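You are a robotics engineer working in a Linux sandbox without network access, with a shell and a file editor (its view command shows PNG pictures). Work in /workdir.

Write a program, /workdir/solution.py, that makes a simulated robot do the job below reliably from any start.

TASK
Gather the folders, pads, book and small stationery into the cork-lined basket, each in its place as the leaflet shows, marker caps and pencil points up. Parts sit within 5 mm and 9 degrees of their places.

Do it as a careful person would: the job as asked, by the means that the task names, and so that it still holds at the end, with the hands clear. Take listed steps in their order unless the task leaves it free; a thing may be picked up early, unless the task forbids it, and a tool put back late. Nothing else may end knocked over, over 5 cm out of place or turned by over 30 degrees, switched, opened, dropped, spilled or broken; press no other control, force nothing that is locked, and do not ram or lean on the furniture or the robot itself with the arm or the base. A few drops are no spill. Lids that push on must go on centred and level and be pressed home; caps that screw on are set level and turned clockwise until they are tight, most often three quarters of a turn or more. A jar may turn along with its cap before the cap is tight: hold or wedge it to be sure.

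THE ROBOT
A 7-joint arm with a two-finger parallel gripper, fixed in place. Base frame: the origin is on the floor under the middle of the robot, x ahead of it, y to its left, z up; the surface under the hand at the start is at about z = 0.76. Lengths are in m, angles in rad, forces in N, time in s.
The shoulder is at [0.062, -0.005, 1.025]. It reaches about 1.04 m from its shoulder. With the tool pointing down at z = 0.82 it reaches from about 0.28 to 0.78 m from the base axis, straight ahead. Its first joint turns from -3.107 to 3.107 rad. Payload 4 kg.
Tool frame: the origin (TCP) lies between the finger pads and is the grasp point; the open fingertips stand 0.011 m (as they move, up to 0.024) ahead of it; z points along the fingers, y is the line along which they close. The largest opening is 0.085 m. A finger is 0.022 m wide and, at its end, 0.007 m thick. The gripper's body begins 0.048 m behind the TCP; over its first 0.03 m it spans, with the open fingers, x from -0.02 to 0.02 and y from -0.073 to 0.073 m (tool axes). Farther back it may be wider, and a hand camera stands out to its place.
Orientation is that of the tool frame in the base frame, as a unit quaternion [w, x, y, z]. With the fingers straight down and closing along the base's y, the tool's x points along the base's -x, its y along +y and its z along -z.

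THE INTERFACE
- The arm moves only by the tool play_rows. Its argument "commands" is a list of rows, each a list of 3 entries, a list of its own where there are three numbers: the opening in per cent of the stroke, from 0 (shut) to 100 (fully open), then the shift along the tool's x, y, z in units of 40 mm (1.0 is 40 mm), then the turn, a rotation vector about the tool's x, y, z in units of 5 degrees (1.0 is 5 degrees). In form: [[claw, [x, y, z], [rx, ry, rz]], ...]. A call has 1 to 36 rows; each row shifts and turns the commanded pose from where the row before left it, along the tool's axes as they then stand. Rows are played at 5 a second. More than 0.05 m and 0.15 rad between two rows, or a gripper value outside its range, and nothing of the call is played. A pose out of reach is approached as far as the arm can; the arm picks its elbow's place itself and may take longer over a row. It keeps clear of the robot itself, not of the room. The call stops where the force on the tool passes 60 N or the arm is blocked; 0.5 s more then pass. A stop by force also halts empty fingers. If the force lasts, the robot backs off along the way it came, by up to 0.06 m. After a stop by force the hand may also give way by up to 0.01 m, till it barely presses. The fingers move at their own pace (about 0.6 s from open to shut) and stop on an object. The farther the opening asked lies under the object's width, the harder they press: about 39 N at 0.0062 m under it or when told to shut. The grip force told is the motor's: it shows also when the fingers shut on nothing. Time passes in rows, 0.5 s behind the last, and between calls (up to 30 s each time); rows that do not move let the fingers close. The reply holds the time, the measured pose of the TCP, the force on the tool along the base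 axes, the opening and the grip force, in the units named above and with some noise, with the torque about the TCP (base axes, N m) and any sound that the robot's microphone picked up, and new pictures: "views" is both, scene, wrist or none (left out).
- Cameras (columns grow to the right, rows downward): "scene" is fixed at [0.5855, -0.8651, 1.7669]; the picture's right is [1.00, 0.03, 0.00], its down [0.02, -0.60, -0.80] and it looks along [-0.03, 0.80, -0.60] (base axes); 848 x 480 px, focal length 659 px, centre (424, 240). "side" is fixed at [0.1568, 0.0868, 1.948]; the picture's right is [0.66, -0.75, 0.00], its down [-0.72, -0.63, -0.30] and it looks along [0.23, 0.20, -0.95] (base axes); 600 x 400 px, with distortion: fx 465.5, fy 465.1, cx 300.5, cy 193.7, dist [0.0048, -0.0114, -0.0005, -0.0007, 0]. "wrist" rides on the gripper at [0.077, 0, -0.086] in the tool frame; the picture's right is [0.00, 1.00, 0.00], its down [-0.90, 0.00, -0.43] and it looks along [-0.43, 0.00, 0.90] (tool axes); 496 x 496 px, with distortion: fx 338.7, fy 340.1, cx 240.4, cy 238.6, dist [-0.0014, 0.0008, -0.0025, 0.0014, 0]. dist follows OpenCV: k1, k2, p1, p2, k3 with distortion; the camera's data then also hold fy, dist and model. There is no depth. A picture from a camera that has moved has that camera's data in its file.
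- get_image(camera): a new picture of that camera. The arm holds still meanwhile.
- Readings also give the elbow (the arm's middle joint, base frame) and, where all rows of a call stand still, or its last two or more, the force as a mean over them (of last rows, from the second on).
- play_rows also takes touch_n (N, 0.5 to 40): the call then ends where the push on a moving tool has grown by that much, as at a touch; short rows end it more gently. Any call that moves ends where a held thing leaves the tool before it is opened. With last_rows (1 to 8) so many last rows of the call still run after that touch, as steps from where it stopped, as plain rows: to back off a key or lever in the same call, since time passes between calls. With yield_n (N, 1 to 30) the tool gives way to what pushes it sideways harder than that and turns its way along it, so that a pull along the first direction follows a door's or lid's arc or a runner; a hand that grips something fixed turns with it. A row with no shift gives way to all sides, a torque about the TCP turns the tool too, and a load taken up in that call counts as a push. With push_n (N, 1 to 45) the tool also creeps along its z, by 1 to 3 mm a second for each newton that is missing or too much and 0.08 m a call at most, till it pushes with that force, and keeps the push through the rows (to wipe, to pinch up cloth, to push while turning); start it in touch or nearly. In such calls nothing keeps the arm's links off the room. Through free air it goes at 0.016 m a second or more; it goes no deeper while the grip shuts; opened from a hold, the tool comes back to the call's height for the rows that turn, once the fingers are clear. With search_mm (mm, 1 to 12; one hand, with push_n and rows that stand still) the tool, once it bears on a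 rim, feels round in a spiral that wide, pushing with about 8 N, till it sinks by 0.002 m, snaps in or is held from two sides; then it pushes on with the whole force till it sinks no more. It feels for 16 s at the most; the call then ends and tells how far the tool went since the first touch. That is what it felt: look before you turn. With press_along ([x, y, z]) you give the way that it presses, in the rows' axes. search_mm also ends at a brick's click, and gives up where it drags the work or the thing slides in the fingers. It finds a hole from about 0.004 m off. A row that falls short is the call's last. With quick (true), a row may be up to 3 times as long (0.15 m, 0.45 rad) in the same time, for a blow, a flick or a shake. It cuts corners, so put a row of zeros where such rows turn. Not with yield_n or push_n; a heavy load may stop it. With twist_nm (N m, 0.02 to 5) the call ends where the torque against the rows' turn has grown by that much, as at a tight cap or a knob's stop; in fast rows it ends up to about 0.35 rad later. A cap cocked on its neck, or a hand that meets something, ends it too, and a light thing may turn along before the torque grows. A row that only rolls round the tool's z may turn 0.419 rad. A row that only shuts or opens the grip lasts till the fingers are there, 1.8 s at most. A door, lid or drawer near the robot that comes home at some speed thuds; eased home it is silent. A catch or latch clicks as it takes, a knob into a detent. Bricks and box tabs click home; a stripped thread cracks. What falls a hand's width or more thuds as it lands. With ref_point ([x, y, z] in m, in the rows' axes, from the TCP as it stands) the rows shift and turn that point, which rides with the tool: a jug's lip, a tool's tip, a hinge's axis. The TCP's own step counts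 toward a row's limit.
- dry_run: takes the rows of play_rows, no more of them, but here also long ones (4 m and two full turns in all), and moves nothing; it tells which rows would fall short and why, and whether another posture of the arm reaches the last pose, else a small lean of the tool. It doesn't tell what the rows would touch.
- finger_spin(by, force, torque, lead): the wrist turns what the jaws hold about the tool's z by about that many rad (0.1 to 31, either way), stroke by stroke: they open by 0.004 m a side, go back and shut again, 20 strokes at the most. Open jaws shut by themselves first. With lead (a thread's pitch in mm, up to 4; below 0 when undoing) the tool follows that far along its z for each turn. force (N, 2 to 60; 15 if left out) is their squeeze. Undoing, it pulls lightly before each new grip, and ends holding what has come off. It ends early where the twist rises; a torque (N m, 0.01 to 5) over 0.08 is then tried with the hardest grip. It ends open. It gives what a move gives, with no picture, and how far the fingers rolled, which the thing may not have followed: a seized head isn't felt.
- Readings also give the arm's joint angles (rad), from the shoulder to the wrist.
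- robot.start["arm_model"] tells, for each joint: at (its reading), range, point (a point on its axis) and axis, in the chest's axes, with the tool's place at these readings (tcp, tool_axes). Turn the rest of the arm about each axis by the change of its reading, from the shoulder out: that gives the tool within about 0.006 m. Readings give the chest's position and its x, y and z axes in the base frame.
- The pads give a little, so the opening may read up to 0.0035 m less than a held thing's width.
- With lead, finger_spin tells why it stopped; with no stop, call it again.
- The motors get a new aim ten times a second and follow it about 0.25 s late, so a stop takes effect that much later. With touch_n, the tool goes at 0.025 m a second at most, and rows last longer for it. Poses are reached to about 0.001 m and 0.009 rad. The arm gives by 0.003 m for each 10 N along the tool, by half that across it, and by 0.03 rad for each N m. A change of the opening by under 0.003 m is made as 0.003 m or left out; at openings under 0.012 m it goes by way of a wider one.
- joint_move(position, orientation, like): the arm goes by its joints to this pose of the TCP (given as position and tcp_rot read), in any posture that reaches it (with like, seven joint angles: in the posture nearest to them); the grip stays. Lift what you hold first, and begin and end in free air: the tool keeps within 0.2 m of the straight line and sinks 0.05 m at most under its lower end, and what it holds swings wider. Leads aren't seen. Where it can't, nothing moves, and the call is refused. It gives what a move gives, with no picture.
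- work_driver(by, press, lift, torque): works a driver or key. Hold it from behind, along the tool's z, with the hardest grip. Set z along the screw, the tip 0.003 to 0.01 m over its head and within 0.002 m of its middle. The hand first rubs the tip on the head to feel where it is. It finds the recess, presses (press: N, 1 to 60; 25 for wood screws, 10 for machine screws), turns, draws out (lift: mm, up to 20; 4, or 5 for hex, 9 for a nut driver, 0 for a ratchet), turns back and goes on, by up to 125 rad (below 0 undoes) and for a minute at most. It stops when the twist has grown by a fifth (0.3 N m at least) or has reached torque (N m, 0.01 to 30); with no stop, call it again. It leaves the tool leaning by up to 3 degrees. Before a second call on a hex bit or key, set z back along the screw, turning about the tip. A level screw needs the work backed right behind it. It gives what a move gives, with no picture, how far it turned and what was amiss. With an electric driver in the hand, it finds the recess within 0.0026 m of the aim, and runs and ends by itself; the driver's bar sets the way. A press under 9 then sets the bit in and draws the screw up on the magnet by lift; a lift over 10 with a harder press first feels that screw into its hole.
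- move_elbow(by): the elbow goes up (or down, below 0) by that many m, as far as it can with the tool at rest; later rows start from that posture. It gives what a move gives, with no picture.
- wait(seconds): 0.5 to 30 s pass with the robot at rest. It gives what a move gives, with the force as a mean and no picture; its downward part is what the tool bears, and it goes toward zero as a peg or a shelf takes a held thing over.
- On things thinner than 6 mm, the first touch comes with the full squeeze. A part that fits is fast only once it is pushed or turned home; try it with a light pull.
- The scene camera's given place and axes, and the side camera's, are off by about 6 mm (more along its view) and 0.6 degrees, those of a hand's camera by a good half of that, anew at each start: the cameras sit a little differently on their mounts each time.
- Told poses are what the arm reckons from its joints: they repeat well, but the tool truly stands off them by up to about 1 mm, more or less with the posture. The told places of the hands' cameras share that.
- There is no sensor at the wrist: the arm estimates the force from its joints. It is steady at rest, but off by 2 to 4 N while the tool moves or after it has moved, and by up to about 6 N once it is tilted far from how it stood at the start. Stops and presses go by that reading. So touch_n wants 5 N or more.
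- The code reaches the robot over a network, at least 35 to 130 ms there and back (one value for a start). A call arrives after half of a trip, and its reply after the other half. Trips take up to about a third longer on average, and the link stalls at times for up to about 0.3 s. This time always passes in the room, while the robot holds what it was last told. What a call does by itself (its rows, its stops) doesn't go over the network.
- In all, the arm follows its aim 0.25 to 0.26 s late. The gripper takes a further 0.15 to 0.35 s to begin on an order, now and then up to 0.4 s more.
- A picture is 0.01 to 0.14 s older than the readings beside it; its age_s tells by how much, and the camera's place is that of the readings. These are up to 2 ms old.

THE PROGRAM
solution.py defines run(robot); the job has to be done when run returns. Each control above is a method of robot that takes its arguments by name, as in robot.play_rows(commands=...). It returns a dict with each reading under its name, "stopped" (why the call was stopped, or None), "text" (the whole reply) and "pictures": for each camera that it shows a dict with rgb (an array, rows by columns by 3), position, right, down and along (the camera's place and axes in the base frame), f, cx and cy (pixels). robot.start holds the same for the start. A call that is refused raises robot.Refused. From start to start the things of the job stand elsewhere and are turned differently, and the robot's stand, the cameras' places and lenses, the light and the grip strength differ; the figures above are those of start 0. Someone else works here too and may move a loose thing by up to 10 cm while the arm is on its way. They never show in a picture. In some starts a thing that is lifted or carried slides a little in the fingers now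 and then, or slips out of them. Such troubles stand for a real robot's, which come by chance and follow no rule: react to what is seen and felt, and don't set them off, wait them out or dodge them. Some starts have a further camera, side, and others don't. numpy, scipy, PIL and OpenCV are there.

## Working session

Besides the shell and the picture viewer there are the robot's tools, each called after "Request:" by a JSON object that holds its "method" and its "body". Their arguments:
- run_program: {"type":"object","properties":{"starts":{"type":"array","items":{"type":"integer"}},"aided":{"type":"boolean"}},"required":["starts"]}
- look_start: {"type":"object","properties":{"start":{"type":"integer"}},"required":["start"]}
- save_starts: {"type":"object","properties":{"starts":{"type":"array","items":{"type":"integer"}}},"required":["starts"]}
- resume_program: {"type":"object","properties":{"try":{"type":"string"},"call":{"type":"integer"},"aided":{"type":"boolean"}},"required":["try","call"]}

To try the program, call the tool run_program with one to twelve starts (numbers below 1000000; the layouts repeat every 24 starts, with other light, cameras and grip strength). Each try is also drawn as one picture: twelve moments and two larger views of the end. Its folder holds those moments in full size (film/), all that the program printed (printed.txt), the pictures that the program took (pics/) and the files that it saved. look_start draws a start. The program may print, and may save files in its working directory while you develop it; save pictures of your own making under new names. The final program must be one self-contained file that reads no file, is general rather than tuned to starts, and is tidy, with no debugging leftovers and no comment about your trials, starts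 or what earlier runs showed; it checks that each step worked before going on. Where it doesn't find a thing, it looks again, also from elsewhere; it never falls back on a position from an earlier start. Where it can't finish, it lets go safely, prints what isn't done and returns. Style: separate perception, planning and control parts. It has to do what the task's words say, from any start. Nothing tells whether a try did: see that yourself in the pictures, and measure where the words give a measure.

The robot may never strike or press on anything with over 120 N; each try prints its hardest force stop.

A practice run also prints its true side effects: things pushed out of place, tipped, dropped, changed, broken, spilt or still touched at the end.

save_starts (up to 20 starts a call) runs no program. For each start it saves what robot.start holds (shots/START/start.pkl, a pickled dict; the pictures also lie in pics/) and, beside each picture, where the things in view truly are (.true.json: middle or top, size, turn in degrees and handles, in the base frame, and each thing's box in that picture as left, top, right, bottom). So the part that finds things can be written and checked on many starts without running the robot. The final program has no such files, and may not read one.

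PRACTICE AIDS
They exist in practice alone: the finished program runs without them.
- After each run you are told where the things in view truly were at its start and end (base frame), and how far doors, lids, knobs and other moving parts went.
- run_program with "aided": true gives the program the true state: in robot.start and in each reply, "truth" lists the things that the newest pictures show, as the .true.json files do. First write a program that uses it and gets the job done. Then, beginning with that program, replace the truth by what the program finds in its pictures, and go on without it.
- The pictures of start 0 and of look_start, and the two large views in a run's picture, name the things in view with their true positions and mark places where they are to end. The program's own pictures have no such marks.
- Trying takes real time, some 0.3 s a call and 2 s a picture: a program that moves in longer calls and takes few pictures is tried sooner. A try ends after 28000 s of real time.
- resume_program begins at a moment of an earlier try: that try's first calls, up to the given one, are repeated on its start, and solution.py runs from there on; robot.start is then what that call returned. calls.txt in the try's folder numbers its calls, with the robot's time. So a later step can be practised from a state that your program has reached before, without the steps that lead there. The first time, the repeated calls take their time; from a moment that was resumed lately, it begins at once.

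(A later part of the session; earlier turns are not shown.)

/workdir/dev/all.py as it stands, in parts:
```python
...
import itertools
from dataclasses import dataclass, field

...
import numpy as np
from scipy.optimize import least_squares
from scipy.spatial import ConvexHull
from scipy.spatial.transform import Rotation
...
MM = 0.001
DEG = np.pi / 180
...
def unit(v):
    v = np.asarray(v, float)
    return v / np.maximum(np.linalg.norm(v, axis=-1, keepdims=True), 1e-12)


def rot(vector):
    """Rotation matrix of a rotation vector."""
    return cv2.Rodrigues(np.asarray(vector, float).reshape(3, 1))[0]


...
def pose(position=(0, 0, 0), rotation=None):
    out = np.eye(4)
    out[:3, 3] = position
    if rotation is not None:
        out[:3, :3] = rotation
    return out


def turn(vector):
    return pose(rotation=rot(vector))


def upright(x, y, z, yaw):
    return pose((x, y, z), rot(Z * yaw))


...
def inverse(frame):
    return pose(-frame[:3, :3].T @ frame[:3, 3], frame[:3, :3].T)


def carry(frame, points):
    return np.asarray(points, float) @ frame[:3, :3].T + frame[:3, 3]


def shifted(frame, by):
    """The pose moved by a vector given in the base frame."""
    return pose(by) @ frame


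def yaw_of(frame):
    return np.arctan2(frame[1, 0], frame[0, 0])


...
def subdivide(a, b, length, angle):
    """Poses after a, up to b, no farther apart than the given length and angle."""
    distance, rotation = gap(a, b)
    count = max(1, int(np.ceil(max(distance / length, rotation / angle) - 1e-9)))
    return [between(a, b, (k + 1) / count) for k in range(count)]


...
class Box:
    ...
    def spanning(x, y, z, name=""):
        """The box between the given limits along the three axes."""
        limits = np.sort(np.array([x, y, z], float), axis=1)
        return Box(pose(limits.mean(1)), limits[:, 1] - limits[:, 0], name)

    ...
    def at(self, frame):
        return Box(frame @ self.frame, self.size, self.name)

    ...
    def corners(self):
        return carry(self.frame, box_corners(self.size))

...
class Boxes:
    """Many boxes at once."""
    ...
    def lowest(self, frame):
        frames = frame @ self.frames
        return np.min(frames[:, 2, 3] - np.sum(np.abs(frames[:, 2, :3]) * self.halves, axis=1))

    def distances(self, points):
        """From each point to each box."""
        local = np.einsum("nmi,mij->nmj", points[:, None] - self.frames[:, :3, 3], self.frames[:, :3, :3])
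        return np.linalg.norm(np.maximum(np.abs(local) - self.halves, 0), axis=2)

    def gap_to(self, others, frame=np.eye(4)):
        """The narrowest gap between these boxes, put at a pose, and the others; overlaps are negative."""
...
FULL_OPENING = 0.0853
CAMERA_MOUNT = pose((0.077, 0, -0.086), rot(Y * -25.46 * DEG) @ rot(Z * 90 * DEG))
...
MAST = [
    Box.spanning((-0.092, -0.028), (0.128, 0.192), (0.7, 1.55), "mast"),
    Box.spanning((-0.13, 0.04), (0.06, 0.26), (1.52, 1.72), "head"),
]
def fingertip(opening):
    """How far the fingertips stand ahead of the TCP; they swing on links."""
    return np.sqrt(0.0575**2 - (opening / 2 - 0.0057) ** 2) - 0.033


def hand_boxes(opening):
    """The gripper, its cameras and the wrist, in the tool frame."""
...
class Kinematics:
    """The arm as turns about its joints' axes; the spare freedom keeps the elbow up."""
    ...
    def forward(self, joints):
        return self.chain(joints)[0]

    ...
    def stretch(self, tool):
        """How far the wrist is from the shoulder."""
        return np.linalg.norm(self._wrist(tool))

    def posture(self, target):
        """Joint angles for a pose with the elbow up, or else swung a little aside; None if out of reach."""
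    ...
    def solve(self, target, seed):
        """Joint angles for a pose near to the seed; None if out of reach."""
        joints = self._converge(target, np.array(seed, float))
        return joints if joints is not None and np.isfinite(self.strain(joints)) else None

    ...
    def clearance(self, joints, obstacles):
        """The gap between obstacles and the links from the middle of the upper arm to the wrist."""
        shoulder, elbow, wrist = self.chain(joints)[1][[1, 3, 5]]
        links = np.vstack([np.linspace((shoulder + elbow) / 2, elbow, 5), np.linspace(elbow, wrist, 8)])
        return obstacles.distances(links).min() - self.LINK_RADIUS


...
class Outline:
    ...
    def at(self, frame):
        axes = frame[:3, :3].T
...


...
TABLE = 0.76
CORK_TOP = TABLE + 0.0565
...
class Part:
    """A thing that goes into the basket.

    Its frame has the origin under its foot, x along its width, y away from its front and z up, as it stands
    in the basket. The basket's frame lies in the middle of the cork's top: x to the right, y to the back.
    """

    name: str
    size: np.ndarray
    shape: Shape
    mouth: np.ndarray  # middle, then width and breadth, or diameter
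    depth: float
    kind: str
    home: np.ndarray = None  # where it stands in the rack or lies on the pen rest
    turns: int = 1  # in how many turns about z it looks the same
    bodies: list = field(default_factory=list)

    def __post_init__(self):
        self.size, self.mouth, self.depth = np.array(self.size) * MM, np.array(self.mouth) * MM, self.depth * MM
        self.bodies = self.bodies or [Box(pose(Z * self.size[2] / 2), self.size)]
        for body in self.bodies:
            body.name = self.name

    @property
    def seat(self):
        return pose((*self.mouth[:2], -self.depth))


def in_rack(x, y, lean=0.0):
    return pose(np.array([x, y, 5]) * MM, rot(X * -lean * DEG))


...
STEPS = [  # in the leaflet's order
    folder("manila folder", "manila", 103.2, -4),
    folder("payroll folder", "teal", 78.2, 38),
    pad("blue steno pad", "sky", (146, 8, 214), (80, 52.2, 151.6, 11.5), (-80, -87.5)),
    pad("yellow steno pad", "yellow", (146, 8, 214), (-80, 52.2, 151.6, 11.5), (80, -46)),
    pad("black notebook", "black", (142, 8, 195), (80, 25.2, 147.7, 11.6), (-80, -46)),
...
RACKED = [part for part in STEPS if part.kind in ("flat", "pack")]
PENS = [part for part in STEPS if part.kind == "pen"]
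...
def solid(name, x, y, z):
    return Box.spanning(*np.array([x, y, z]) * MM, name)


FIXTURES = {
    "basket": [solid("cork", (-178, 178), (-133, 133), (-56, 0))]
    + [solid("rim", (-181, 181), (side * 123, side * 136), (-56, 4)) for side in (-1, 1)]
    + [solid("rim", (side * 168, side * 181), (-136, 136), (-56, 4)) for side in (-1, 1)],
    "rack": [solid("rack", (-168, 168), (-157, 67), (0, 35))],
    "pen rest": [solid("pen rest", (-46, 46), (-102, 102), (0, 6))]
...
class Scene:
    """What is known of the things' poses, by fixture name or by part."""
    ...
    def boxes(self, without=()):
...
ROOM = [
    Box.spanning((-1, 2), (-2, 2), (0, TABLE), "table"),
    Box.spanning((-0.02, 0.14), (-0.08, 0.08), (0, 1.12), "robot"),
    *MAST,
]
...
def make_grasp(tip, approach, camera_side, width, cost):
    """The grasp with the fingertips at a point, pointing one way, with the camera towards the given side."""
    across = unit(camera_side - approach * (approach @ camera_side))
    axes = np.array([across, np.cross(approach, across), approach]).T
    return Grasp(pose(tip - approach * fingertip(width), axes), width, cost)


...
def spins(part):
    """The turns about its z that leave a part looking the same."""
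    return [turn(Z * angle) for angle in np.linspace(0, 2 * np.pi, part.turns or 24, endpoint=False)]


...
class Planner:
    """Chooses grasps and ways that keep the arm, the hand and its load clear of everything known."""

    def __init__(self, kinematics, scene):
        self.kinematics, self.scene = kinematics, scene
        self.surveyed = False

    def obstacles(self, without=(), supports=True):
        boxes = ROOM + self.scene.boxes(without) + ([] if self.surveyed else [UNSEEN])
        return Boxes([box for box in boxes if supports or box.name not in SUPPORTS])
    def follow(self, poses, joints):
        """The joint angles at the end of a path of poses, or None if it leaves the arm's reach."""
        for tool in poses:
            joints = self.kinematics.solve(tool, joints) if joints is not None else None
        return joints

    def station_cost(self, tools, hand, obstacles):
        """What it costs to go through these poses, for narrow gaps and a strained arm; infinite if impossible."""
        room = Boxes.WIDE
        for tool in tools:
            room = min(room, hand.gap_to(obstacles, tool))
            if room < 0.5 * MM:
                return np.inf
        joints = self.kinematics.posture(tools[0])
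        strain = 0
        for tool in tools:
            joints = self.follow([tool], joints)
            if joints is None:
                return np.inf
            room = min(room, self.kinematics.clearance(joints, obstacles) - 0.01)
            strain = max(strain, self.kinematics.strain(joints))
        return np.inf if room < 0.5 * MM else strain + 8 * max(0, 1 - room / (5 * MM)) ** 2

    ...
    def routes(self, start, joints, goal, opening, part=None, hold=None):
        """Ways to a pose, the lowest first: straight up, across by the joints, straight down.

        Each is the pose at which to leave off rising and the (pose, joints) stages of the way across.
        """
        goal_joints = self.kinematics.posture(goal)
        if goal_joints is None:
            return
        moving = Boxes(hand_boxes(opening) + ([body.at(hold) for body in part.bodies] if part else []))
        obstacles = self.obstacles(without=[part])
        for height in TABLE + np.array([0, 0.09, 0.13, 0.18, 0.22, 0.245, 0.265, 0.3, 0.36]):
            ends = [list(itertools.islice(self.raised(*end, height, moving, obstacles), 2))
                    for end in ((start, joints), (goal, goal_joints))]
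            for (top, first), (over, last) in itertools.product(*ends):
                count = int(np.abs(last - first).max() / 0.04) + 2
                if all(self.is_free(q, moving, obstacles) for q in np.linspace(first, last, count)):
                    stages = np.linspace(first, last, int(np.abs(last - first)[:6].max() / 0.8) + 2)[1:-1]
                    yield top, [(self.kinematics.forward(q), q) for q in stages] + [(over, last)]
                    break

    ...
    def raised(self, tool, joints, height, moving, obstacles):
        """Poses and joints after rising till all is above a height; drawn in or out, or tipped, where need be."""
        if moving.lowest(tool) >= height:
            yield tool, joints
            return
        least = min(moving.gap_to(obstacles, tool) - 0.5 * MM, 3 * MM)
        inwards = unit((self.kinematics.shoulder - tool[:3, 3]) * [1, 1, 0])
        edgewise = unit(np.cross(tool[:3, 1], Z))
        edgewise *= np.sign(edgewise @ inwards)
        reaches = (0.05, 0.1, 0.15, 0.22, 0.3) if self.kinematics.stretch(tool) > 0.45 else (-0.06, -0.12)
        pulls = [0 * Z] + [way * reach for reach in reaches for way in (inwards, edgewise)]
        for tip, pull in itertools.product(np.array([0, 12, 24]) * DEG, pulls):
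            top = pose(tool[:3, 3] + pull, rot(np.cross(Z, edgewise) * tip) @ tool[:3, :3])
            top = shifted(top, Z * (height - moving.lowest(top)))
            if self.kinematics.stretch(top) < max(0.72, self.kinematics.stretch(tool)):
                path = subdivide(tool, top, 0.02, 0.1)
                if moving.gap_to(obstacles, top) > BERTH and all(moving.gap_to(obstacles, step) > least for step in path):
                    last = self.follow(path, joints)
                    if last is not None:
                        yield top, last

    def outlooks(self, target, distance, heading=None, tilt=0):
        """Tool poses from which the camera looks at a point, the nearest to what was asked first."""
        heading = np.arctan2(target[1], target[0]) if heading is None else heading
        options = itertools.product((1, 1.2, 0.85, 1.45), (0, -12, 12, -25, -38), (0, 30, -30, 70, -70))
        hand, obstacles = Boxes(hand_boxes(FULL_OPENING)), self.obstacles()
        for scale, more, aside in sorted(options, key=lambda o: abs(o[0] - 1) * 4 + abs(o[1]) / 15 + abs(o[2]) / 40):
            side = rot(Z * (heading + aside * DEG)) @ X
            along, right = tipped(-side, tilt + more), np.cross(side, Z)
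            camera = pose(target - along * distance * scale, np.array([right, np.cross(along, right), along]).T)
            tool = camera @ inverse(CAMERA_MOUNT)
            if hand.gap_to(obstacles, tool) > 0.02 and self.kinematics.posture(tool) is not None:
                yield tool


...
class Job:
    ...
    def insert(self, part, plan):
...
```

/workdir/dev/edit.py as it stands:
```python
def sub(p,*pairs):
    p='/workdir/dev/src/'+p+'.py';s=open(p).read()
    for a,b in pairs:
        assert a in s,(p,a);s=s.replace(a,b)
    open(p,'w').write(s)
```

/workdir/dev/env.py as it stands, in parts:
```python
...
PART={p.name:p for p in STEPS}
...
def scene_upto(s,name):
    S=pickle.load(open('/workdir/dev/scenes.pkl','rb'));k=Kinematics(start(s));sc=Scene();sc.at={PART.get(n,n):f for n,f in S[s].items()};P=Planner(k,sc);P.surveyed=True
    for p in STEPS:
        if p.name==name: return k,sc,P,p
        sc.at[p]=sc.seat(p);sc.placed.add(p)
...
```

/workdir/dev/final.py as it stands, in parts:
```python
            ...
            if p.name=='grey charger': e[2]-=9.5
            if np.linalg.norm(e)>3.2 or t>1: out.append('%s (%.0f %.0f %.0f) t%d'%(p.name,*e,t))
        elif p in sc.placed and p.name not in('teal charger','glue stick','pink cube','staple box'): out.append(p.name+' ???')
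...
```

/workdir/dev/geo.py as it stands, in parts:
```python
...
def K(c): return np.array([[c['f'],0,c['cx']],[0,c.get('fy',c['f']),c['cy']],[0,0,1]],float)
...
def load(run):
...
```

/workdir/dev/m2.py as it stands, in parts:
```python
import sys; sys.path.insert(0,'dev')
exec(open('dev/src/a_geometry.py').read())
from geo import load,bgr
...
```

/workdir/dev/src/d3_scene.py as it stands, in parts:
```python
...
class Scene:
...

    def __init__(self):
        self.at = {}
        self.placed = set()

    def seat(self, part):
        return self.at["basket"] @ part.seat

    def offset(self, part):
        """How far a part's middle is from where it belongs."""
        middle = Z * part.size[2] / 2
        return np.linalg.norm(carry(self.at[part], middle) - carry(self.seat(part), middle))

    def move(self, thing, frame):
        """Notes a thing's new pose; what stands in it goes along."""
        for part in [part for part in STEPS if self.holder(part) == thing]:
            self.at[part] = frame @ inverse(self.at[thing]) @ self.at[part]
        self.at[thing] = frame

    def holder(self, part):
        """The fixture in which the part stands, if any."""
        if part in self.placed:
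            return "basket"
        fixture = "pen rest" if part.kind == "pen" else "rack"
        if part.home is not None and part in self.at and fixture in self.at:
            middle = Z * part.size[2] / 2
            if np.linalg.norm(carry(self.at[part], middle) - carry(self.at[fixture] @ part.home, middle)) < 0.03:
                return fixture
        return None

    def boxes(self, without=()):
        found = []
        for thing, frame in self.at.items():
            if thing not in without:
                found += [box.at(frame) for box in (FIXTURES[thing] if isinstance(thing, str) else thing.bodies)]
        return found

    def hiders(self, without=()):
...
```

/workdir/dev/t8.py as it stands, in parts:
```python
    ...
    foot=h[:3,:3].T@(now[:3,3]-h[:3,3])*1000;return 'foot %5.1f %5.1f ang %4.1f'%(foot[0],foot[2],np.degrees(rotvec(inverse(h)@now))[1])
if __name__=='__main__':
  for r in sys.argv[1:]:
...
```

```bash
cd /workdir/dev && cat > t14.py <<'E'
from env import *
S=pickle.load(open('scenes.pkl','rb'));K=pickle.load(open('kins.pkl','rb'))
for s in sorted(S):
    a=S[s];B=a['basket'];k=Kinematics(K[s]);out='%2d sh %s B(%.0f %.0f %4.0f)'%(s,(k.shoulder*100).round(0),*B[:2,3]*100,np.degrees(yaw_of(B)))
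    for n in('rack','pen rest','leaflet'):
        if n in a: r=inverse(B)@a[n];out+=' %s(%.0f %.0f %.0f)'%(n[0],*r[:2,3]*100,np.degrees(yaw_of(r)))
    out+=' |'
    for p in STEPS:
        if p.kind=='small' and p.name in a: r=inverse(B)@a[p.name];out+=' (%.0f %.0f %.0f)'%(*r[:2,3]*100,np.degrees(yaw_of(r))%180)
    print(out)
im=np.full((900,1200,3),255,np.uint8)
for i,s in enumerate(sorted(S)):
    sc=Scene();sc.at={PART.get(n,n):f for n,f in S[s].items()};o=np.array([150+300*(i%4),260+300*(i//4)])
    px=lambda P:np.int32(o+np.c_[-P[:,1],-P[:,0]]*210)
    for b in sc.boxes()+ROOM[1:3]: cv2.polylines(im,[cv2.convexHull(px(b.corners()))],True,(0,0,200) if b.name in PART else (0,0,0),1)
    cv2.putText(im,str(s),tuple(o+[-140,-230]),0,.6,(0,0,0),2)
cv2.imwrite('a.png',im)
E
python3 t14.py
```

```text
 0 sh [  6.  -0. 102.] B(45 33  -45) r(-42 -2 86) p(33 2 91) l(43 14 1) | (-19 -20 68) (7 -20 52) (-22 -9 88) (15 -17 79) (21 -9 47) (50 -4 81) (24 -20 73)
 1 sh [  6.  -1. 102.] B(50 -3  -90) r(-41 3 67) p(33 0 104) l(44 15 -1) | (-7 -17 169) (11 -20 122) (-16 -21 140) (25 -21 114) (20 -17 88) (26 -14 110) (41 -16 125)
 2 sh [  6.  -1. 102.] B(44 33  -45) r(-37 -2 98) p(35 1 89) l(35 14 0) | (-8 -20 120) (13 -20 23) (25 -17 1) (50 -1 32) (37 -16 46) (22 -11 32) (45 -19 30)
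 3 sh [  7.  -0. 102.] B(48 30  -45) r(-39 9 98) p(34 1 93) l(41 15 -5) | (-3 -16 12) (14 -19 110) (-13 -21 105) (48 -17 47) (35 -19 46) (25 -14 84) (40 -12 105)
 4 sh [  6.  -1. 102.] B(50 -3  -90) r(-37 1 88) p(33 2 91) l(26 17 -10) | (-12 -18 133) (13 -19 167) (-1 -20 160) (24 -13 33) (30 -18 82) (41 -21 69) (46 -9 107)
 5 sh [  6.  -1. 102.] B(50 -13  -90) r(-39 1 89) p(35 3 90) l(28 17 -8) | (-20 -21 170) (10 -19 94) (2 -19 111) (37 -21 46) (21 -8 85) (27 -14 120) (39 -12 147)
 6 sh [  6.  -0. 102.] B(48 30  -45) r(-38 1 79) p(31 -1 87) l(39 15 -6) | (-10 -19 93) (16 -18 29) (-2 -18 90) (39 -18 153) (25 -19 59) (47 -11 52) (47 1 2)
 7 sh [  6.  -1. 103.] B(50 2  -90) r(-39 4 76) p(33 2 90) l(44 15 -6) | (-14 -19 94) (13 -19 32) (25 -12 27) (33 -11 40) (28 -20 87) (50 5 85) (50 -4 154)
 8 sh [  7.  -0. 102.] B(48 37  -45) r(-40 1 88) p(34 -3 80) l(39 15 -3) | (-15 -20 134) (13 -18 161) (1 -17 4) (38 -20 16) (34 -15 41) (25 -18 76) (47 -17 29)
 9 sh [  6.  -1. 102.] B(44 40  -45) r(-36 -3 89) p(33 2 90) l(36 14 2) | (-6 -18 158) (25 -11 7) (5 -18 162) (49 5 46) (25 -18 48) (34 -12 44) (45 -14 158)
10 sh [  6.  -0. 102.] B(50 2  -90) r(-38 9 84) p(32 -1 75) l(29 14 -0) | (6 -19 68) (24 -15 73) (-2 -20 176) (-22 -19 65) (35 -17 88) (44 -17 152) (47 -5 83)
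```

View /workdir/dev/a.png

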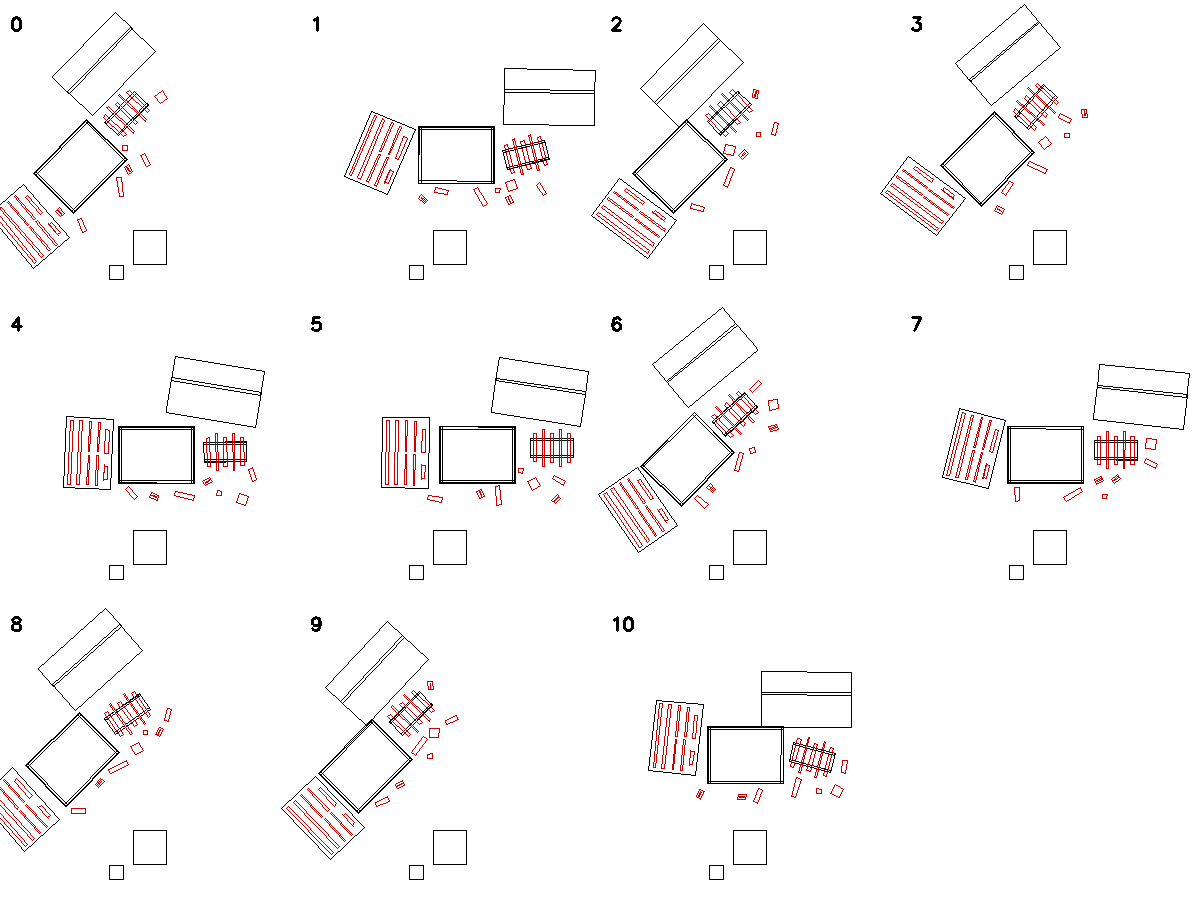

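```bash
cd /workdir && cat > dev/src/e_planning.py <<'E'
# ======================================================================================
# Planning
# ======================================================================================

ROOM = [
    Box.spanning((-1, 2), (-2, 2), (0, TABLE), "table"),
    Box.spanning((-0.02, 0.14), (-0.08, 0.08), (0, 1.12), "robot"),
    *MAST,
]
UNSEEN = Box.spanning((-1, 2), (-2, 2), (0, TABLE + 0.27), "unseen")  # as high as the tallest thing of the job
STAND_OFF = 0.075  # from where a part is looked at before it is grasped
HOVER = 0.012  # of a part's foot over the cork
RETREAT = 0.055
BERTH = 0.018  # kept round the hand and its load while the arm swings
COSTLY = 14  # a plan that costs more is worth a detour


@dataclass
class Grasp:
    tool: np.ndarray  # in the part's frame
    width: float
    cost: float

    @property
    def wide(self):
        return min(self.width + 0.014, FULL_OPENING)

    @property
    def ajar(self):
        return max(self.width + 0.005, 0.0125)


@dataclass
class Take:
    tool: np.ndarray  # in the part's frame, before the fingers close
    lift: float
    cost: float


@dataclass
class Spot:
    frame: np.ndarray  # the part's pose when it is let go, in the basket's frame
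    rise: float  # how far above that it is held before it is lowered
    cost: float
    final: bool = True


@dataclass
class Plan:
    grasp: Grasp
    take: Take
    spot: Spot

    @property
    def cost(self):
        return self.grasp.cost + self.take.cost + self.spot.cost


def by_cost(options):
    return sorted(options, key=lambda option: option.cost)


def cheapest(options, extra_cost):
    """The best of the options once each one's extra cost is added; None if that is infinite for all."""
    best, bound = None, np.inf
    for option in by_cost(options):
        if option.cost >= bound:
            break
        cost = option.cost + extra_cost(option)
        if cost < bound:
            best, bound = replace(option, cost=cost), cost
    return best


def tipped(towards, degrees, start=-Z):
    return start * np.cos(degrees * DEG) + towards * np.sin(degrees * DEG)


def make_grasp(tip, approach, camera_side, width, cost):
    """The grasp with the fingertips at a point, pointing one way, with the camera towards the given side."""
    across = unit(camera_side - approach * (approach @ camera_side))
    axes = np.array([across, np.cross(approach, across), approach]).T
    return Grasp(pose(tip - approach * fingertip(width), axes), width, cost)


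def top_grasp(part, side, tilt, bite, width, cost, offset=0.0):
    approach = tipped(side, tilt)
    return make_grasp(X * offset + Z * (part.size[2] - bite / 2) + approach * bite / 2, approach, side, width, cost)


def flat_grasps(part):
    """By the top edge, if possible above the centre of mass, where gravity does not turn the part."""
    options = itertools.product((1, -1), range(-40, 41, 10), (0.024, 0.018, 0.013), (0, 0.04, -0.04, 0.08, -0.08))
    for side, tilt, bite, offset in options:
        if abs(offset) < part.size[0] / 2 - 0.012:
            cost = abs(tilt - 5) / 15 + (0.024 - bite) * 200 + (side < 0) + abs(offset) * 100
            yield top_grasp(part, side * X, tilt, bite, part.size[1], cost, offset)


def sighting_grasps(part, grasp):
    """Grasps on a flat part that the hand can slide to from this one, with the camera out beyond the part's end."""
    side, end = np.sign(grasp.tool[0, 0]), part.size[0] / 2
    for tilt, bite in itertools.product(range(-30, 21, 10), (0.024, 0.018, 0.013)):
        centred = top_grasp(part, side * X, tilt, bite, grasp.width, abs(tilt) / 15 + (0.024 - bite) * 200)
        offset = side * (end + 0.03) - (centred.tool @ CAMERA_MOUNT)[0, 3]
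        if abs(offset) < end - 0.024:
            yield replace(centred, tool=shifted(centred.tool, X * offset))


def pack_grasps(part):
    """By the blister's sides, in front of the card."""
    for side, tilt in itertools.product((-1, 1), range(15, 61, 5)):
        tip = Y * (0.005 - 0.011 * np.cos(tilt * DEG)) + Z * (part.depth + 0.003 + 0.011 * np.sin(tilt * DEG))
        yield make_grasp(tip, tipped(Y, tilt), side * Y, part.bodies[1].size[0], abs(tilt - 30) / 15 + (side > 0))


def pen_grasps(part):
    """Across, with the camera over the end that goes up."""
    options = itertools.product(range(0, 36, 5), ((0.02, 0), (0.059, 2)), (7.5, 4.5, 2))
    for tilt, (along, cost), bite in options:
        approach = tipped(-Z, tilt, X)
        tip = Z * (part.size[2] / 2 + along) + approach * bite * MM
        yield make_grasp(tip, approach, Z, part.size[1], cost + abs(tilt - 25) / 10 + (7.5 - bite) * 1.5)


def small_grasps(part):
    """From above, across the thickness or along the width; at a slant for a part that has fallen over."""
    width, thickness, height = part.size
    ways = [(X, thickness, 0)] + ([(Y, width, 4)] if thickness < width < FULL_OPENING - 0.012 else [])
    for (axis, span, cost), side in itertools.product(ways, (1, -1) if part.turns == 1 else (1,)):
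        for tilt, bite in itertools.product(range(-30, 31, 10), (0.025, 0.02, 0.016, 0.013)):
            if bite >= 0.02 or not cost:
                yield top_grasp(part, side * axis, tilt, bite, span, cost + abs(tilt) / 15 + (0.025 - bite) * 200)
        for tilt in (-60, -45, 45, 60):
            approach = tipped(side * axis, tilt)
            yield make_grasp(Z * (height - 0.014) + approach * 2 * MM, approach, side * axis, span, cost + 6)


def grasps(part):
    """The ways to hold a part that keep it clear of the palm."""
    found = {"flat": flat_grasps, "pack": pack_grasps, "pen": pen_grasps, "small": small_grasps}[part.kind](part)
    bodies = Boxes(part.bodies)
    return [grasp for grasp in found if Boxes(hand_boxes(grasp.width)[12:]).gap_to(bodies, grasp.tool) > 3 * MM]


def spins(part):
    """The turns about its z that leave a part looking the same."""
    return [turn(Z * angle) for angle in np.linspace(0, 2 * np.pi, part.turns or 24, endpoint=False)]


def takes(part, frame, grasp, lift):
    """The ways to get a grasp on a part that rests at a pose.

    The hand may lean sideways a little on a loose part: the part then turns to lie flat between the pads.
    """
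    if not part.turns and frame[2, 2] < 0.9:
        down = frame[:3, :3].T @ -Z
        rolls = np.array([0, 10, -10, 20, -20]) * DEG
        return [Take(turn(Z * (np.arctan2(down[1], down[0]) + roll)) @ grasp.tool, lift, abs(roll) * 6) for roll in rolls]
    contact = pose(Z * (fingertip(grasp.width) - 5 * MM))
    rolls = np.array([0, 7, -7, 14, -14] if part.kind == "small" and part.turns else [0]) * DEG
    return [Take(spin @ grasp.tool @ contact @ turn(X * roll) @ inverse(contact), lift, abs(roll) * 20)
            for roll in rolls for spin in spins(part)]


def seatings(part):
    """The spots in its pocket at which a part may be let go: seated, a little short, or leaning forward."""
    found = []
    for short in np.array([0, 2, 4, 6, 9, 12, 15, 18]) * MM:
        if part.depth - short >= (0.005 if part.kind == "small" else 0.02):
            found.append((short * 200, pose(Z * short)))
            if part.kind == "flat":
                found.append((short * 200 + 0.4, pose(Z * short, rot(X * 0.5 * DEG))))
    if part.turns == 1 and part.kind != "flat":
        for lean, sunk in itertools.product(np.arange(4, 25, 2) * DEG, np.array([16, 13, 10, 8, 6.5, 5, 4]) * MM):
            fits = part.size[1] * np.cos(lean) + sunk * np.tan(lean) < part.mouth[3] - 2 * MM
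            if fits and part.depth / 3 < sunk < part.depth:
                foot = Y * sunk * np.tan(lean) / 2 + Z * (part.depth - sunk + part.size[1] / 2 * np.sin(lean))
                found.append((lean / DEG / 6 + (part.depth - sunk) * 300, pose(foot, rot(X * lean))))
    return [Spot(part.seat @ end @ spin, HOVER + part.depth - end[2, 3], cost) for cost, end in found for spin in spins(part)]


class Planner:
    """Chooses grasps and ways that keep the arm, the hand and its load clear of everything known."""

    LIFTS = {"rack": 0.045, "pen rest": 0.03, None: 0.03}

    def __init__(self, kinematics, scene):
        self.kinematics, self.scene = kinematics, scene

    def obstacles(self, without=()):
        return Boxes(ROOM + self.scene.boxes(without) + ([UNSEEN] if self.scene.ground is None else []))

    def follow(self, poses, joints):
        """The joint angles at the end of a path of poses, or None if it leaves the arm's reach."""
        for tool in poses:
            joints = self.kinematics.solve(tool, joints) if joints is not None else None
        return joints

    def station_cost(self, tools, hand, obstacles):
        """What it costs to go through these poses, for narrow gaps and a strained arm; infinite if impossible."""
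        room = Boxes.WIDE
        for tool in tools:
            room = min(room, hand.gap_to(obstacles, tool))
            if room < 0.5 * MM:
                return np.inf
        joints = self.kinematics.posture(tools[0])
        strain = 0
        for tool in tools:
            joints = self.follow([tool], joints)
            if joints is None:
                return np.inf
            room = min(room, self.kinematics.clearance(joints, obstacles) - 0.01)
            strain = max(strain, self.kinematics.strain(joints))
        return np.inf if room < 0.5 * MM else strain + 8 * max(0, 1 - room / (5 * MM)) ** 2

    def best_take(self, part, frame, grasp, lift, obstacles):
        hand = Boxes(hand_boxes(grasp.wide))

        def cost(take):
            tool = frame @ take.tool
            backs = [tool @ pose(-Z * back) for back in (0, 0.02, 0.045, STAND_OFF)]
            return self.station_cost(backs + [shifted(tool, Z * lift / 2), shifted(tool, Z * lift)], hand, obstacles)

        return cheapest(takes(part, frame, grasp, lift), cost)

    def best_spot(self, grasp, spots, obstacles):
        hand = Boxes(hand_boxes(grasp.ajar))

        def cost(spot):
            tool = self.scene.at["basket"] @ spot.frame @ grasp.tool
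            backs = [tool @ pose(-Z * back) for back in (0, 0.02, RETREAT)]
            return self.station_cost(backs + [shifted(tool, Z * spot.rise / k) for k in (2, 1)], hand, obstacles)

        return cheapest(spots, cost)

    def plans(self, part, frame, candidates, spots):
        """Ways to take a part from a pose to one of the spots, the best first."""
        obstacles, found = self.obstacles(without=[part]), []
        lift = self.LIFTS[self.scene.holder(part)]
        for grasp in by_cost(candidates):
            found = by_cost(found)
            while found and found[0].cost <= grasp.cost:
                yield found.pop(0)
            take = self.best_take(part, frame, grasp, lift, obstacles)
            spot = take and self.best_spot(grasp, spots, obstacles)
            if spot:
                found.append(Plan(grasp, take, spot))
        yield from by_cost(found)

    def detours(self, part):
        """Ways to put a part down where it can be taken better than where it is."""
        obstacles, frame = self.obstacles(without=[part]), self.scene.at[part]
        lift = self.LIFTS[self.scene.holder(part)]
        firsts = [grasp for grasp in by_cost(grasps(part)) if self.best_take(part, frame, grasp, lift, obstacles)]
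        seated = [(grasp, self.best_spot(grasp, seatings(part), obstacles)) for grasp in grasps(part)]
        lasts = by_cost(replace(grasp, cost=grasp.cost + spot.cost) for grasp, spot in seated if spot)[:6]
        for parking in self.parkings(part) if firsts else []:
            there = self.scene.at["basket"] @ parking.frame
            onward = (self.best_take(part, there, grasp, self.LIFTS[None], obstacles) for grasp in lasts)
            if any(take and take.cost < 2 for take in onward):
                yield from itertools.islice(self.plans(part, frame, firsts[:12], [parking]), 1)

    def parkings(self, part):
        """Spots where a part can be put down: its own place in its holder, or clear ones on the table."""
        scene, to_basket = self.scene, inverse(self.scene.at["basket"])
        if part.kind in ("flat", "pen"):
            home = to_basket @ scene.at[part.holder] @ part.home
            return [Spot(home @ spin, self.LIFTS[part.holder], 0, final=False) for spin in spins(part)]
        ticks = np.arange(-0.6, 0.6, 0.02)
        points = np.array([(x, y, TABLE) for x in ticks for y in ticks]) + scene.at["basket"][:3, 3] * [1, 1, 0]
        points = points[scene.ground.find_simplex(points[:, :2]) >= 0]
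        gaps = Boxes(ROOM[1:] + scene.boxes(without=[part])).distances(points).min(1) - part.size[0] / 2
        chosen = []
        for k in np.argsort(-gaps):
            if gaps[k] > 0.008 and all(np.linalg.norm(points[k] - other) > 0.035 for other in chosen):
                chosen.append(points[k])
        return [Spot(to_basket @ upright(*point, yaw), HOVER, rank / 10, final=False)
                for rank, point in enumerate(chosen[:15]) for yaw in np.arange(0, 360, 30) * DEG]

    def choose(self, part, tool, joints, opening):
        """The best plan for a part that has free ways from where the arm is; None if there is none."""
        frame = self.scene.at[part]

        def first_open(plans):
            for plan in itertools.islice(plans, 40):
                grasping = frame @ plan.take.tool
                lifted, hold = shifted(grasping, Z * plan.take.lift), inverse(plan.grasp.tool)
                there = self.routes(tool, joints, grasping @ pose(-Z * STAND_OFF), (opening, plan.grasp.wide))
                onward = self.routes(lifted, self.kinematics.posture(lifted), self.hover(plan.spot, hold),
                                     (plan.grasp.width,) * 2, part, hold)
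                if any(there) and any(onward):
                    return plan
            return None

        direct = first_open(self.plans(part, frame, grasps(part), seatings(part)))
        if direct and direct.cost < COSTLY:
            return direct
        detour = first_open(self.detours(part))
        return detour if detour and (not direct or detour.cost < direct.cost - 3) else direct

    def hover(self, spot, hold):
        """The tool's pose with the held part over a spot."""
        return shifted(self.scene.at["basket"] @ spot.frame, Z * spot.rise) @ inverse(hold)

    def nudge(self, part):
        """The pose in which the shut fingertips touch a leaning part's top, or None."""
        seat, top = self.scene.seat(part), carry(self.scene.at[part], Z * part.size[2])
        back = -self.scene.lean(part, self.scene.at[part])
        options = []
        for heading, tilt, aside in itertools.product(range(0, 360, 180 if part.kind == "flat" else 45),
                                                      (0, 8, -8, 16, -16), (0, -2, 2, -4, 4)):
            side = seat[:3, :3] @ rot(Z * heading * DEG) @ X
            tip = top + seat[:3, 1] * aside * MM
            options.append(make_grasp(tip, tipped(side, tilt), side, 0, abs(tilt) / 8 + abs(aside) / 2))
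        hand, obstacles = Boxes(hand_boxes(0)), self.obstacles(without=[part])
        best = cheapest(options, lambda option: self.station_cost(
            [shifted(option.tool, by) for by in (-2 * MM * Z, back - 2 * MM * Z, back + 0.03 * Z)], hand, obstacles))
        return best.tool if best else None

    def routes(self, start, joints, goal, openings, part=None, hold=None):
        """Ways to a pose, the lowest first: straight up, across by the joints, straight down.

        Each is the pose at which to leave off rising, the joint angles there and at the end of the way
        across, and the pose at that end. The fingers change from one opening to the other at that end.
        """
        goal_joints = self.kinematics.posture(goal)
        if joints is None or goal_joints is None:
            return
        load = [body.at(hold) for body in part.bodies] if part else []
        leaving, arriving = (Boxes(hand_boxes(opening) + load) for opening in openings)
        obstacles = self.obstacles(without=[part])
        for height in TABLE + np.array([0, 0.09, 0.13, 0.18, 0.22, 0.245, 0.265, 0.3, 0.36]):
            ends = [list(itertools.islice(self.raised(*end, height, obstacles), 2))
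                    for end in ((start, joints, leaving), (goal, goal_joints, arriving))]
            for (top, first), (over, last) in itertools.product(*ends):
                count = int(np.abs(last - first).max() / 0.04) + 2
                if all(self.is_free(q, leaving, obstacles) for q in np.linspace(first, last, count)):
                    yield top, first, last, over
                    break

    def is_free(self, joints, moving, obstacles):
        return (moving.gap_to(obstacles, self.kinematics.forward(joints)) > BERTH
                and self.kinematics.clearance(joints, obstacles) > BERTH and np.isfinite(self.kinematics.strain(joints)))

    def raised(self, tool, joints, moving, height, obstacles):
        """Poses and joints after rising till all is above a height; drawn in or out, or tipped, where need be."""
        if moving.lowest(tool) >= height:
            yield tool, joints
            return
        least = min(moving.gap_to(obstacles, tool) - 0.5 * MM, 3 * MM)
        inwards = unit((self.kinematics.shoulder - tool[:3, 3]) * [1, 1, 0])
        edgewise = unit(np.cross(tool[:3, 1], Z))
        edgewise *= np.sign(edgewise @ inwards)
        reaches = (0.05, 0.1, 0.15, 0.22, 0.3) if self.kinematics.stretch(tool) > 0.45 else (-0.06, -0.12)
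        pulls = [0 * Z] + [way * reach for reach in reaches for way in (inwards, edgewise)]
        for tip, pull in itertools.product(np.array([0, 12, 24]) * DEG, pulls):
            top = pose(tool[:3, 3] + pull, rot(np.cross(Z, edgewise) * tip) @ tool[:3, :3])
            top = shifted(top, Z * (height - moving.lowest(top)))
            if self.kinematics.stretch(top) < max(0.72, self.kinematics.stretch(tool)):
                path = subdivide(tool, top, 0.02, 0.1)
                if moving.gap_to(obstacles, top) > BERTH and all(moving.gap_to(obstacles, step) > least for step in path):
                    last = self.follow(path, joints)
                    if last is not None:
                        yield top, last

    def outlooks(self, target, distance, heading=None, tilt=0):
        """Tool poses from which the camera looks at a point, the nearest to what was asked first."""
        heading = np.arctan2(target[1], target[0]) if heading is None else heading
        options = itertools.product((1, 1.2, 0.85, 1.45), (0, -12, 12, -25, -38), (0, 30, -30, 70, -70))
        hand, obstacles = Boxes(hand_boxes(FULL_OPENING)), self.obstacles()
        for scale, more, aside in sorted(options, key=lambda o: abs(o[0] - 1) * 4 + abs(o[1]) / 15 + abs(o[2]) / 40):
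            side = rot(Z * (heading + aside * DEG)) @ X
            along, right = tipped(-side, tilt + more), np.cross(side, Z)
            camera = pose(target - along * distance * scale, np.array([right, np.cross(along, right), along]).T)
            tool = camera @ inverse(CAMERA_MOUNT)
            if hand.gap_to(obstacles, tool) > 0.02 and self.kinematics.posture(tool) is not None:
                yield tool


E
cat > /tmp/ed.py <<'E'
import sys;sys.path.insert(0,'/workdir/dev')
from edit import sub
sub('a_geometry',("from dataclasses import dataclass, field","from dataclasses import dataclass, field, replace"),("import ConvexHull","import ConvexHull, Delaunay"),("from scipy.optimize import least_squares\n",""))
sub('c2_things',("""        return pose((*self.mouth[:2], -self.depth))
""","""        return pose((*self.mouth[:2], -self.depth))

    @property
    def holder(self):
        return {"flat": "rack", "pack": "rack", "pen": "pen rest"}.get(self.kind)
"""))
s=open('/workdir/dev/src/d3_scene.py').read()
a=s.index('    def __init__(self):\n        self.at = {}');b=s.index('    def boxes(self')
s=s[:a]+'''    def __init__(self):
        self.at = {}
        self.placed = set()
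        self.ground = None  # the stretch of table on which the things were found

    def seat(self, part):
        return self.at["basket"] @ part.seat

    def put_in(self, part):
        self.at[part] = self.seat(part)
        self.placed.add(part)

    def lean(self, part, frame):
        """How far the top of a part at this pose is from over its pocket; along a slot does not count."""
        seat = self.seat(part)
        offset = carry(inverse(seat) @ frame, Z * part.size[2])
        return seat[:3, :3] @ (offset * [part.kind != "flat", 1, 0])

    def move(self, thing, frame):
        """Notes a thing's new pose; what stands in it goes along."""
        for part in self.members(thing):
            self.at[part] = frame @ inverse(self.at[thing]) @ self.at[part]
        self.at[thing] = frame

    def members(self, fixture):
        return [part for part in STEPS if (part in self.placed if fixture == "basket" else self.holder(part) == fixture)]

    def holder(self, part):
        """The rack or the pen rest, if the part is in its place there."""
        if part in self.at and part.holder in self.at:
            home = self.at[part.holder] @ part.home
            if np.linalg.norm(carry(self.at[part], part.middle) - carry(home, part.middle)) < 0.03:
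                return part.holder
        return None

'''+s[b:]
open('/workdir/dev/src/d3_scene.py','w').write(s)
sub('c2_things',("""    @property
    def holder(self):""","""    @property
    def middle(self):
        return Z * self.size[2] / 2

    @property
    def holder(self):"""))
E
python3 /tmp/ed.py; grep -n least_squares dev/src/*.py dev/*.py | head -3
cat > dev/jit.py <<'E'
from env import *
S=pickle.load(open('/workdir/dev/scenes.pkl','rb'));K=pickle.load(open('/workdir/dev/kins.pkl','rb'))
def finish(sc):
    sc.ground=Delaunay([f[:2,3] for f in sc.at.values()]);return sc
def known(s):
    sc=Scene();sc.at={PART.get(n,n):f for n,f in S[s].items()};return Kinematics(K[s]),finish(sc)
def jittered(s):
    r=np.random.default_rng(s);U=r.uniform;k=Kinematics(K[s%11]);sc=Scene()
    B=upright(U(.43,.49),U(.29,.41),CORK_TOP,-45*DEG) if s%2 else upright(U(.49,.51),U(-.14,.04),CORK_TOP,-90*DEG);sc.at['basket']=B
    def put(thing,boxes,xs,ys,yaws,m):
        for _ in range(3000):
            f=upright(*carry(B,(U(*xs),U(*ys),0))[:2],TABLE,yaw_of(B)+U(*yaws)*DEG)
            flat=lambda bs:Boxes([Box(pose((*b.frame[:2,3],0),b.frame[:3,:3]),b.size) if b.frame[2,2]>.99 or abs(b.frame[2,2])<.1 else b for b in bs])
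            if flat([b.at(f) for b in boxes]).gap_to(flat(sc.boxes()))>m: sc.at[thing]=f;return f
        raise RuntimeError(thing)
    f=put('rack',FIXTURES['rack'],(-.42,-.355),(-.03,.09),(67,103),.003);sc.at.update({p:f@p.home for p in RACKED})
    f=put('pen rest',FIXTURES['pen rest'],(.31,.35),(-.03,.03),(75,105),.018);sc.at.update({p:f@p.home for p in PENS})
    put('leaflet',[solid('l',(-215,215),(-5,260),(0,50))],(.26,.45),(.14,.17),(-10,4),.0)
    for p in STEPS:
        if p.kind=='small': put(p,p.bodies,(-.22,.51),(-.21,.05),(0,360),.018)
    return k,finish(sc)
if __name__=='__main__':
  for s in map(int,sys.argv[1:]):
    k,sc=known(s) if s<100 else jittered(s);P=Planner(k,sc)
    tool=next(P.outlooks(sc.at['basket'][:3,3],.45));q=k.posture(tool);op=FULL_OPENING;out=[];t0=time.time()
    for p in STEPS:
        for leg in range(3):
            t=time.time();a=P.choose(p,tool,q,op)
            if a is None: out.append('%s NO PLAN %.0fs'%(p.name,time.time()-t));break
            end=sc.at['basket']@a.spot.frame@a.grasp.tool;tool=end@pose(-Z*RETREAT);q=P.follow([tool],k.posture(end));op=a.grasp.ajar
            g=a.grasp.tool;tip=carry(g,Z*fingertip(a.grasp.width))
            msg='%s %.1f (g%.1f t%.1f s%.1f)'%(p.name,a.cost,a.grasp.cost,a.take.cost,a.spot.cost)
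            if len(sys.argv)==2: print(msg,'tilt %.0f tip x%.0f bite %.0f short %.0f lean %.1f %.0fs'%(np.degrees(np.arccos(-g[2,2])),tip[0]*1000,(p.size[2]-tip[2])*1000,(a.spot.frame[2,3]+p.depth)*1000,np.degrees(np.arccos(min(1,a.spot.frame[2,2]))),time.time()-t))
            if not a.spot.final: out.append('DETOUR '+msg+' %.0fs'%(time.time()-t));sc.at[p]=sc.at['basket']@a.spot.frame;continue
            if a.cost>10 or leg: out.append(msg)
            break
        sc.put_in(p)
    print(s,'%.0fs'%(time.time()-t0),'; '.join(out),flush=True)
E
cd dev; python3 jit.py 4; (timeout 560 python3 jit.py 0 1 2 3 5 > /tmp/a.txt 2>&1 & timeout 560 python3 jit.py 6 7 8 9 10 >/tmp/b.txt 2>&1; wait); cat /tmp/a.txt /tmp/b.txt
```

```text
dev/all.py:11:from scipy.optimize import least_squares
dev/m1.py:3:from scipy.optimize import least_squares
dev/m1.py:25:s=least_squares(res,np.r_[np.zeros(6),0.81,P0[:,:2].ravel()]);x=s.x
manila folder 0.3 (g0.3 t0.0 s0.0) tilt 0 tip x0 bite 24 short 0 lean 0.0 0s
payroll folder 1.0 (g0.3 t0.0 s0.7) tilt 10 tip x2 bite 24 short 0 lean 0.5 1s
blue steno pad 2.4 (g1.5 t0.0 s0.9) tilt 0 tip x0 bite 18 short 2 lean 0.5 1s
yellow steno pad 2.4 (g1.5 t0.0 s0.9) tilt 0 tip x0 bite 18 short 2 lean 0.5 1s
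black notebook 4.1 (g2.5 t0.0 s1.6) tilt 0 tip x0 bite 13 short 6 lean 0.5 1s
red notebook 4.1 (g2.5 t0.0 s1.6) tilt 0 tip x0 bite 13 short 6 lean 0.5 1s
battery pack 1.8 (g0.3 t0.0 s1.5) tilt 25 tip x0 bite 74 short 0 lean 0.0 1s
book 3.0 (g2.5 t0.0 s0.5) tilt 0 tip x0 bite 13 short 0 lean 0.5 1s
left pencil 2.3 (g1.5 t0.4 s0.5) tilt 80 tip x7 bite 69 short 0 lean 0.0 1s
right pencil 1.9 (g1.5 t0.4 s0.0) tilt 80 tip x7 bite 69 short 0 lean 0.0 1s
red marker 3.2 (g0.5 t2.3 s0.5) tilt 70 tip x7 bite 51 short 0 lean 0.0 4s
green marker 2.1 (g1.5 t0.1 s0.6) tilt 80 tip x7 bite 49 short 0 lean 0.0 1s
blue marker 1.0 (g0.5 t0.5 s0.0) tilt 70 tip x7 bite 51 short 0 lean 0.0 1s
yellow stapler 8.2 (g2.4 t4.1 s1.7) tilt 0 tip x0 bite 13 short 3 lean 6.0 3s
red stapler 8.1 (g2.4 t1.2 s4.5) tilt 0 tip x0 bite 13 short 5 lean 18.0 5s
teal charger 3.8 (g2.3 t1.5 s0.0) tilt 20 tip x-3 bite 19 short 0 lean 0.0 1s
grey charger 0.4 (g0.0 t0.0 s0.4) tilt 0 tip x0 bite 25 short 2 lean 0.0 0s
glue stick 0.0 (g0.0 t0.0 s0.0) tilt 0 tip x0 bite 25 short 0 lean 0.0 0s
pink cube 3.2 (g2.4 t0.0 s0.8) tilt 0 tip x0 bite 13 short 4 lean 0.0 1s
staple box 2.2 (g0.0 t0.9 s1.2) tilt 0 tip x0 bite 25 short 6 lean 0.0 1s
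4 27s 
0 25s 
1 44s DETOUR yellow stapler 6.7 (g4.0 t2.4 s0.3) 18s; yellow stapler 3.5 (g1.8 t0.0 s1.7)
2 26s 
3 24s battery pack NO PLAN 1s; yellow stapler 12.2 (g5.7 t1.9 s4.7)
5 27s 
6 22s 
7 32s 
8 30s 
9 42s manila folder 11.6 (g5.7 t0.5 s5.5)
10 25s 
```

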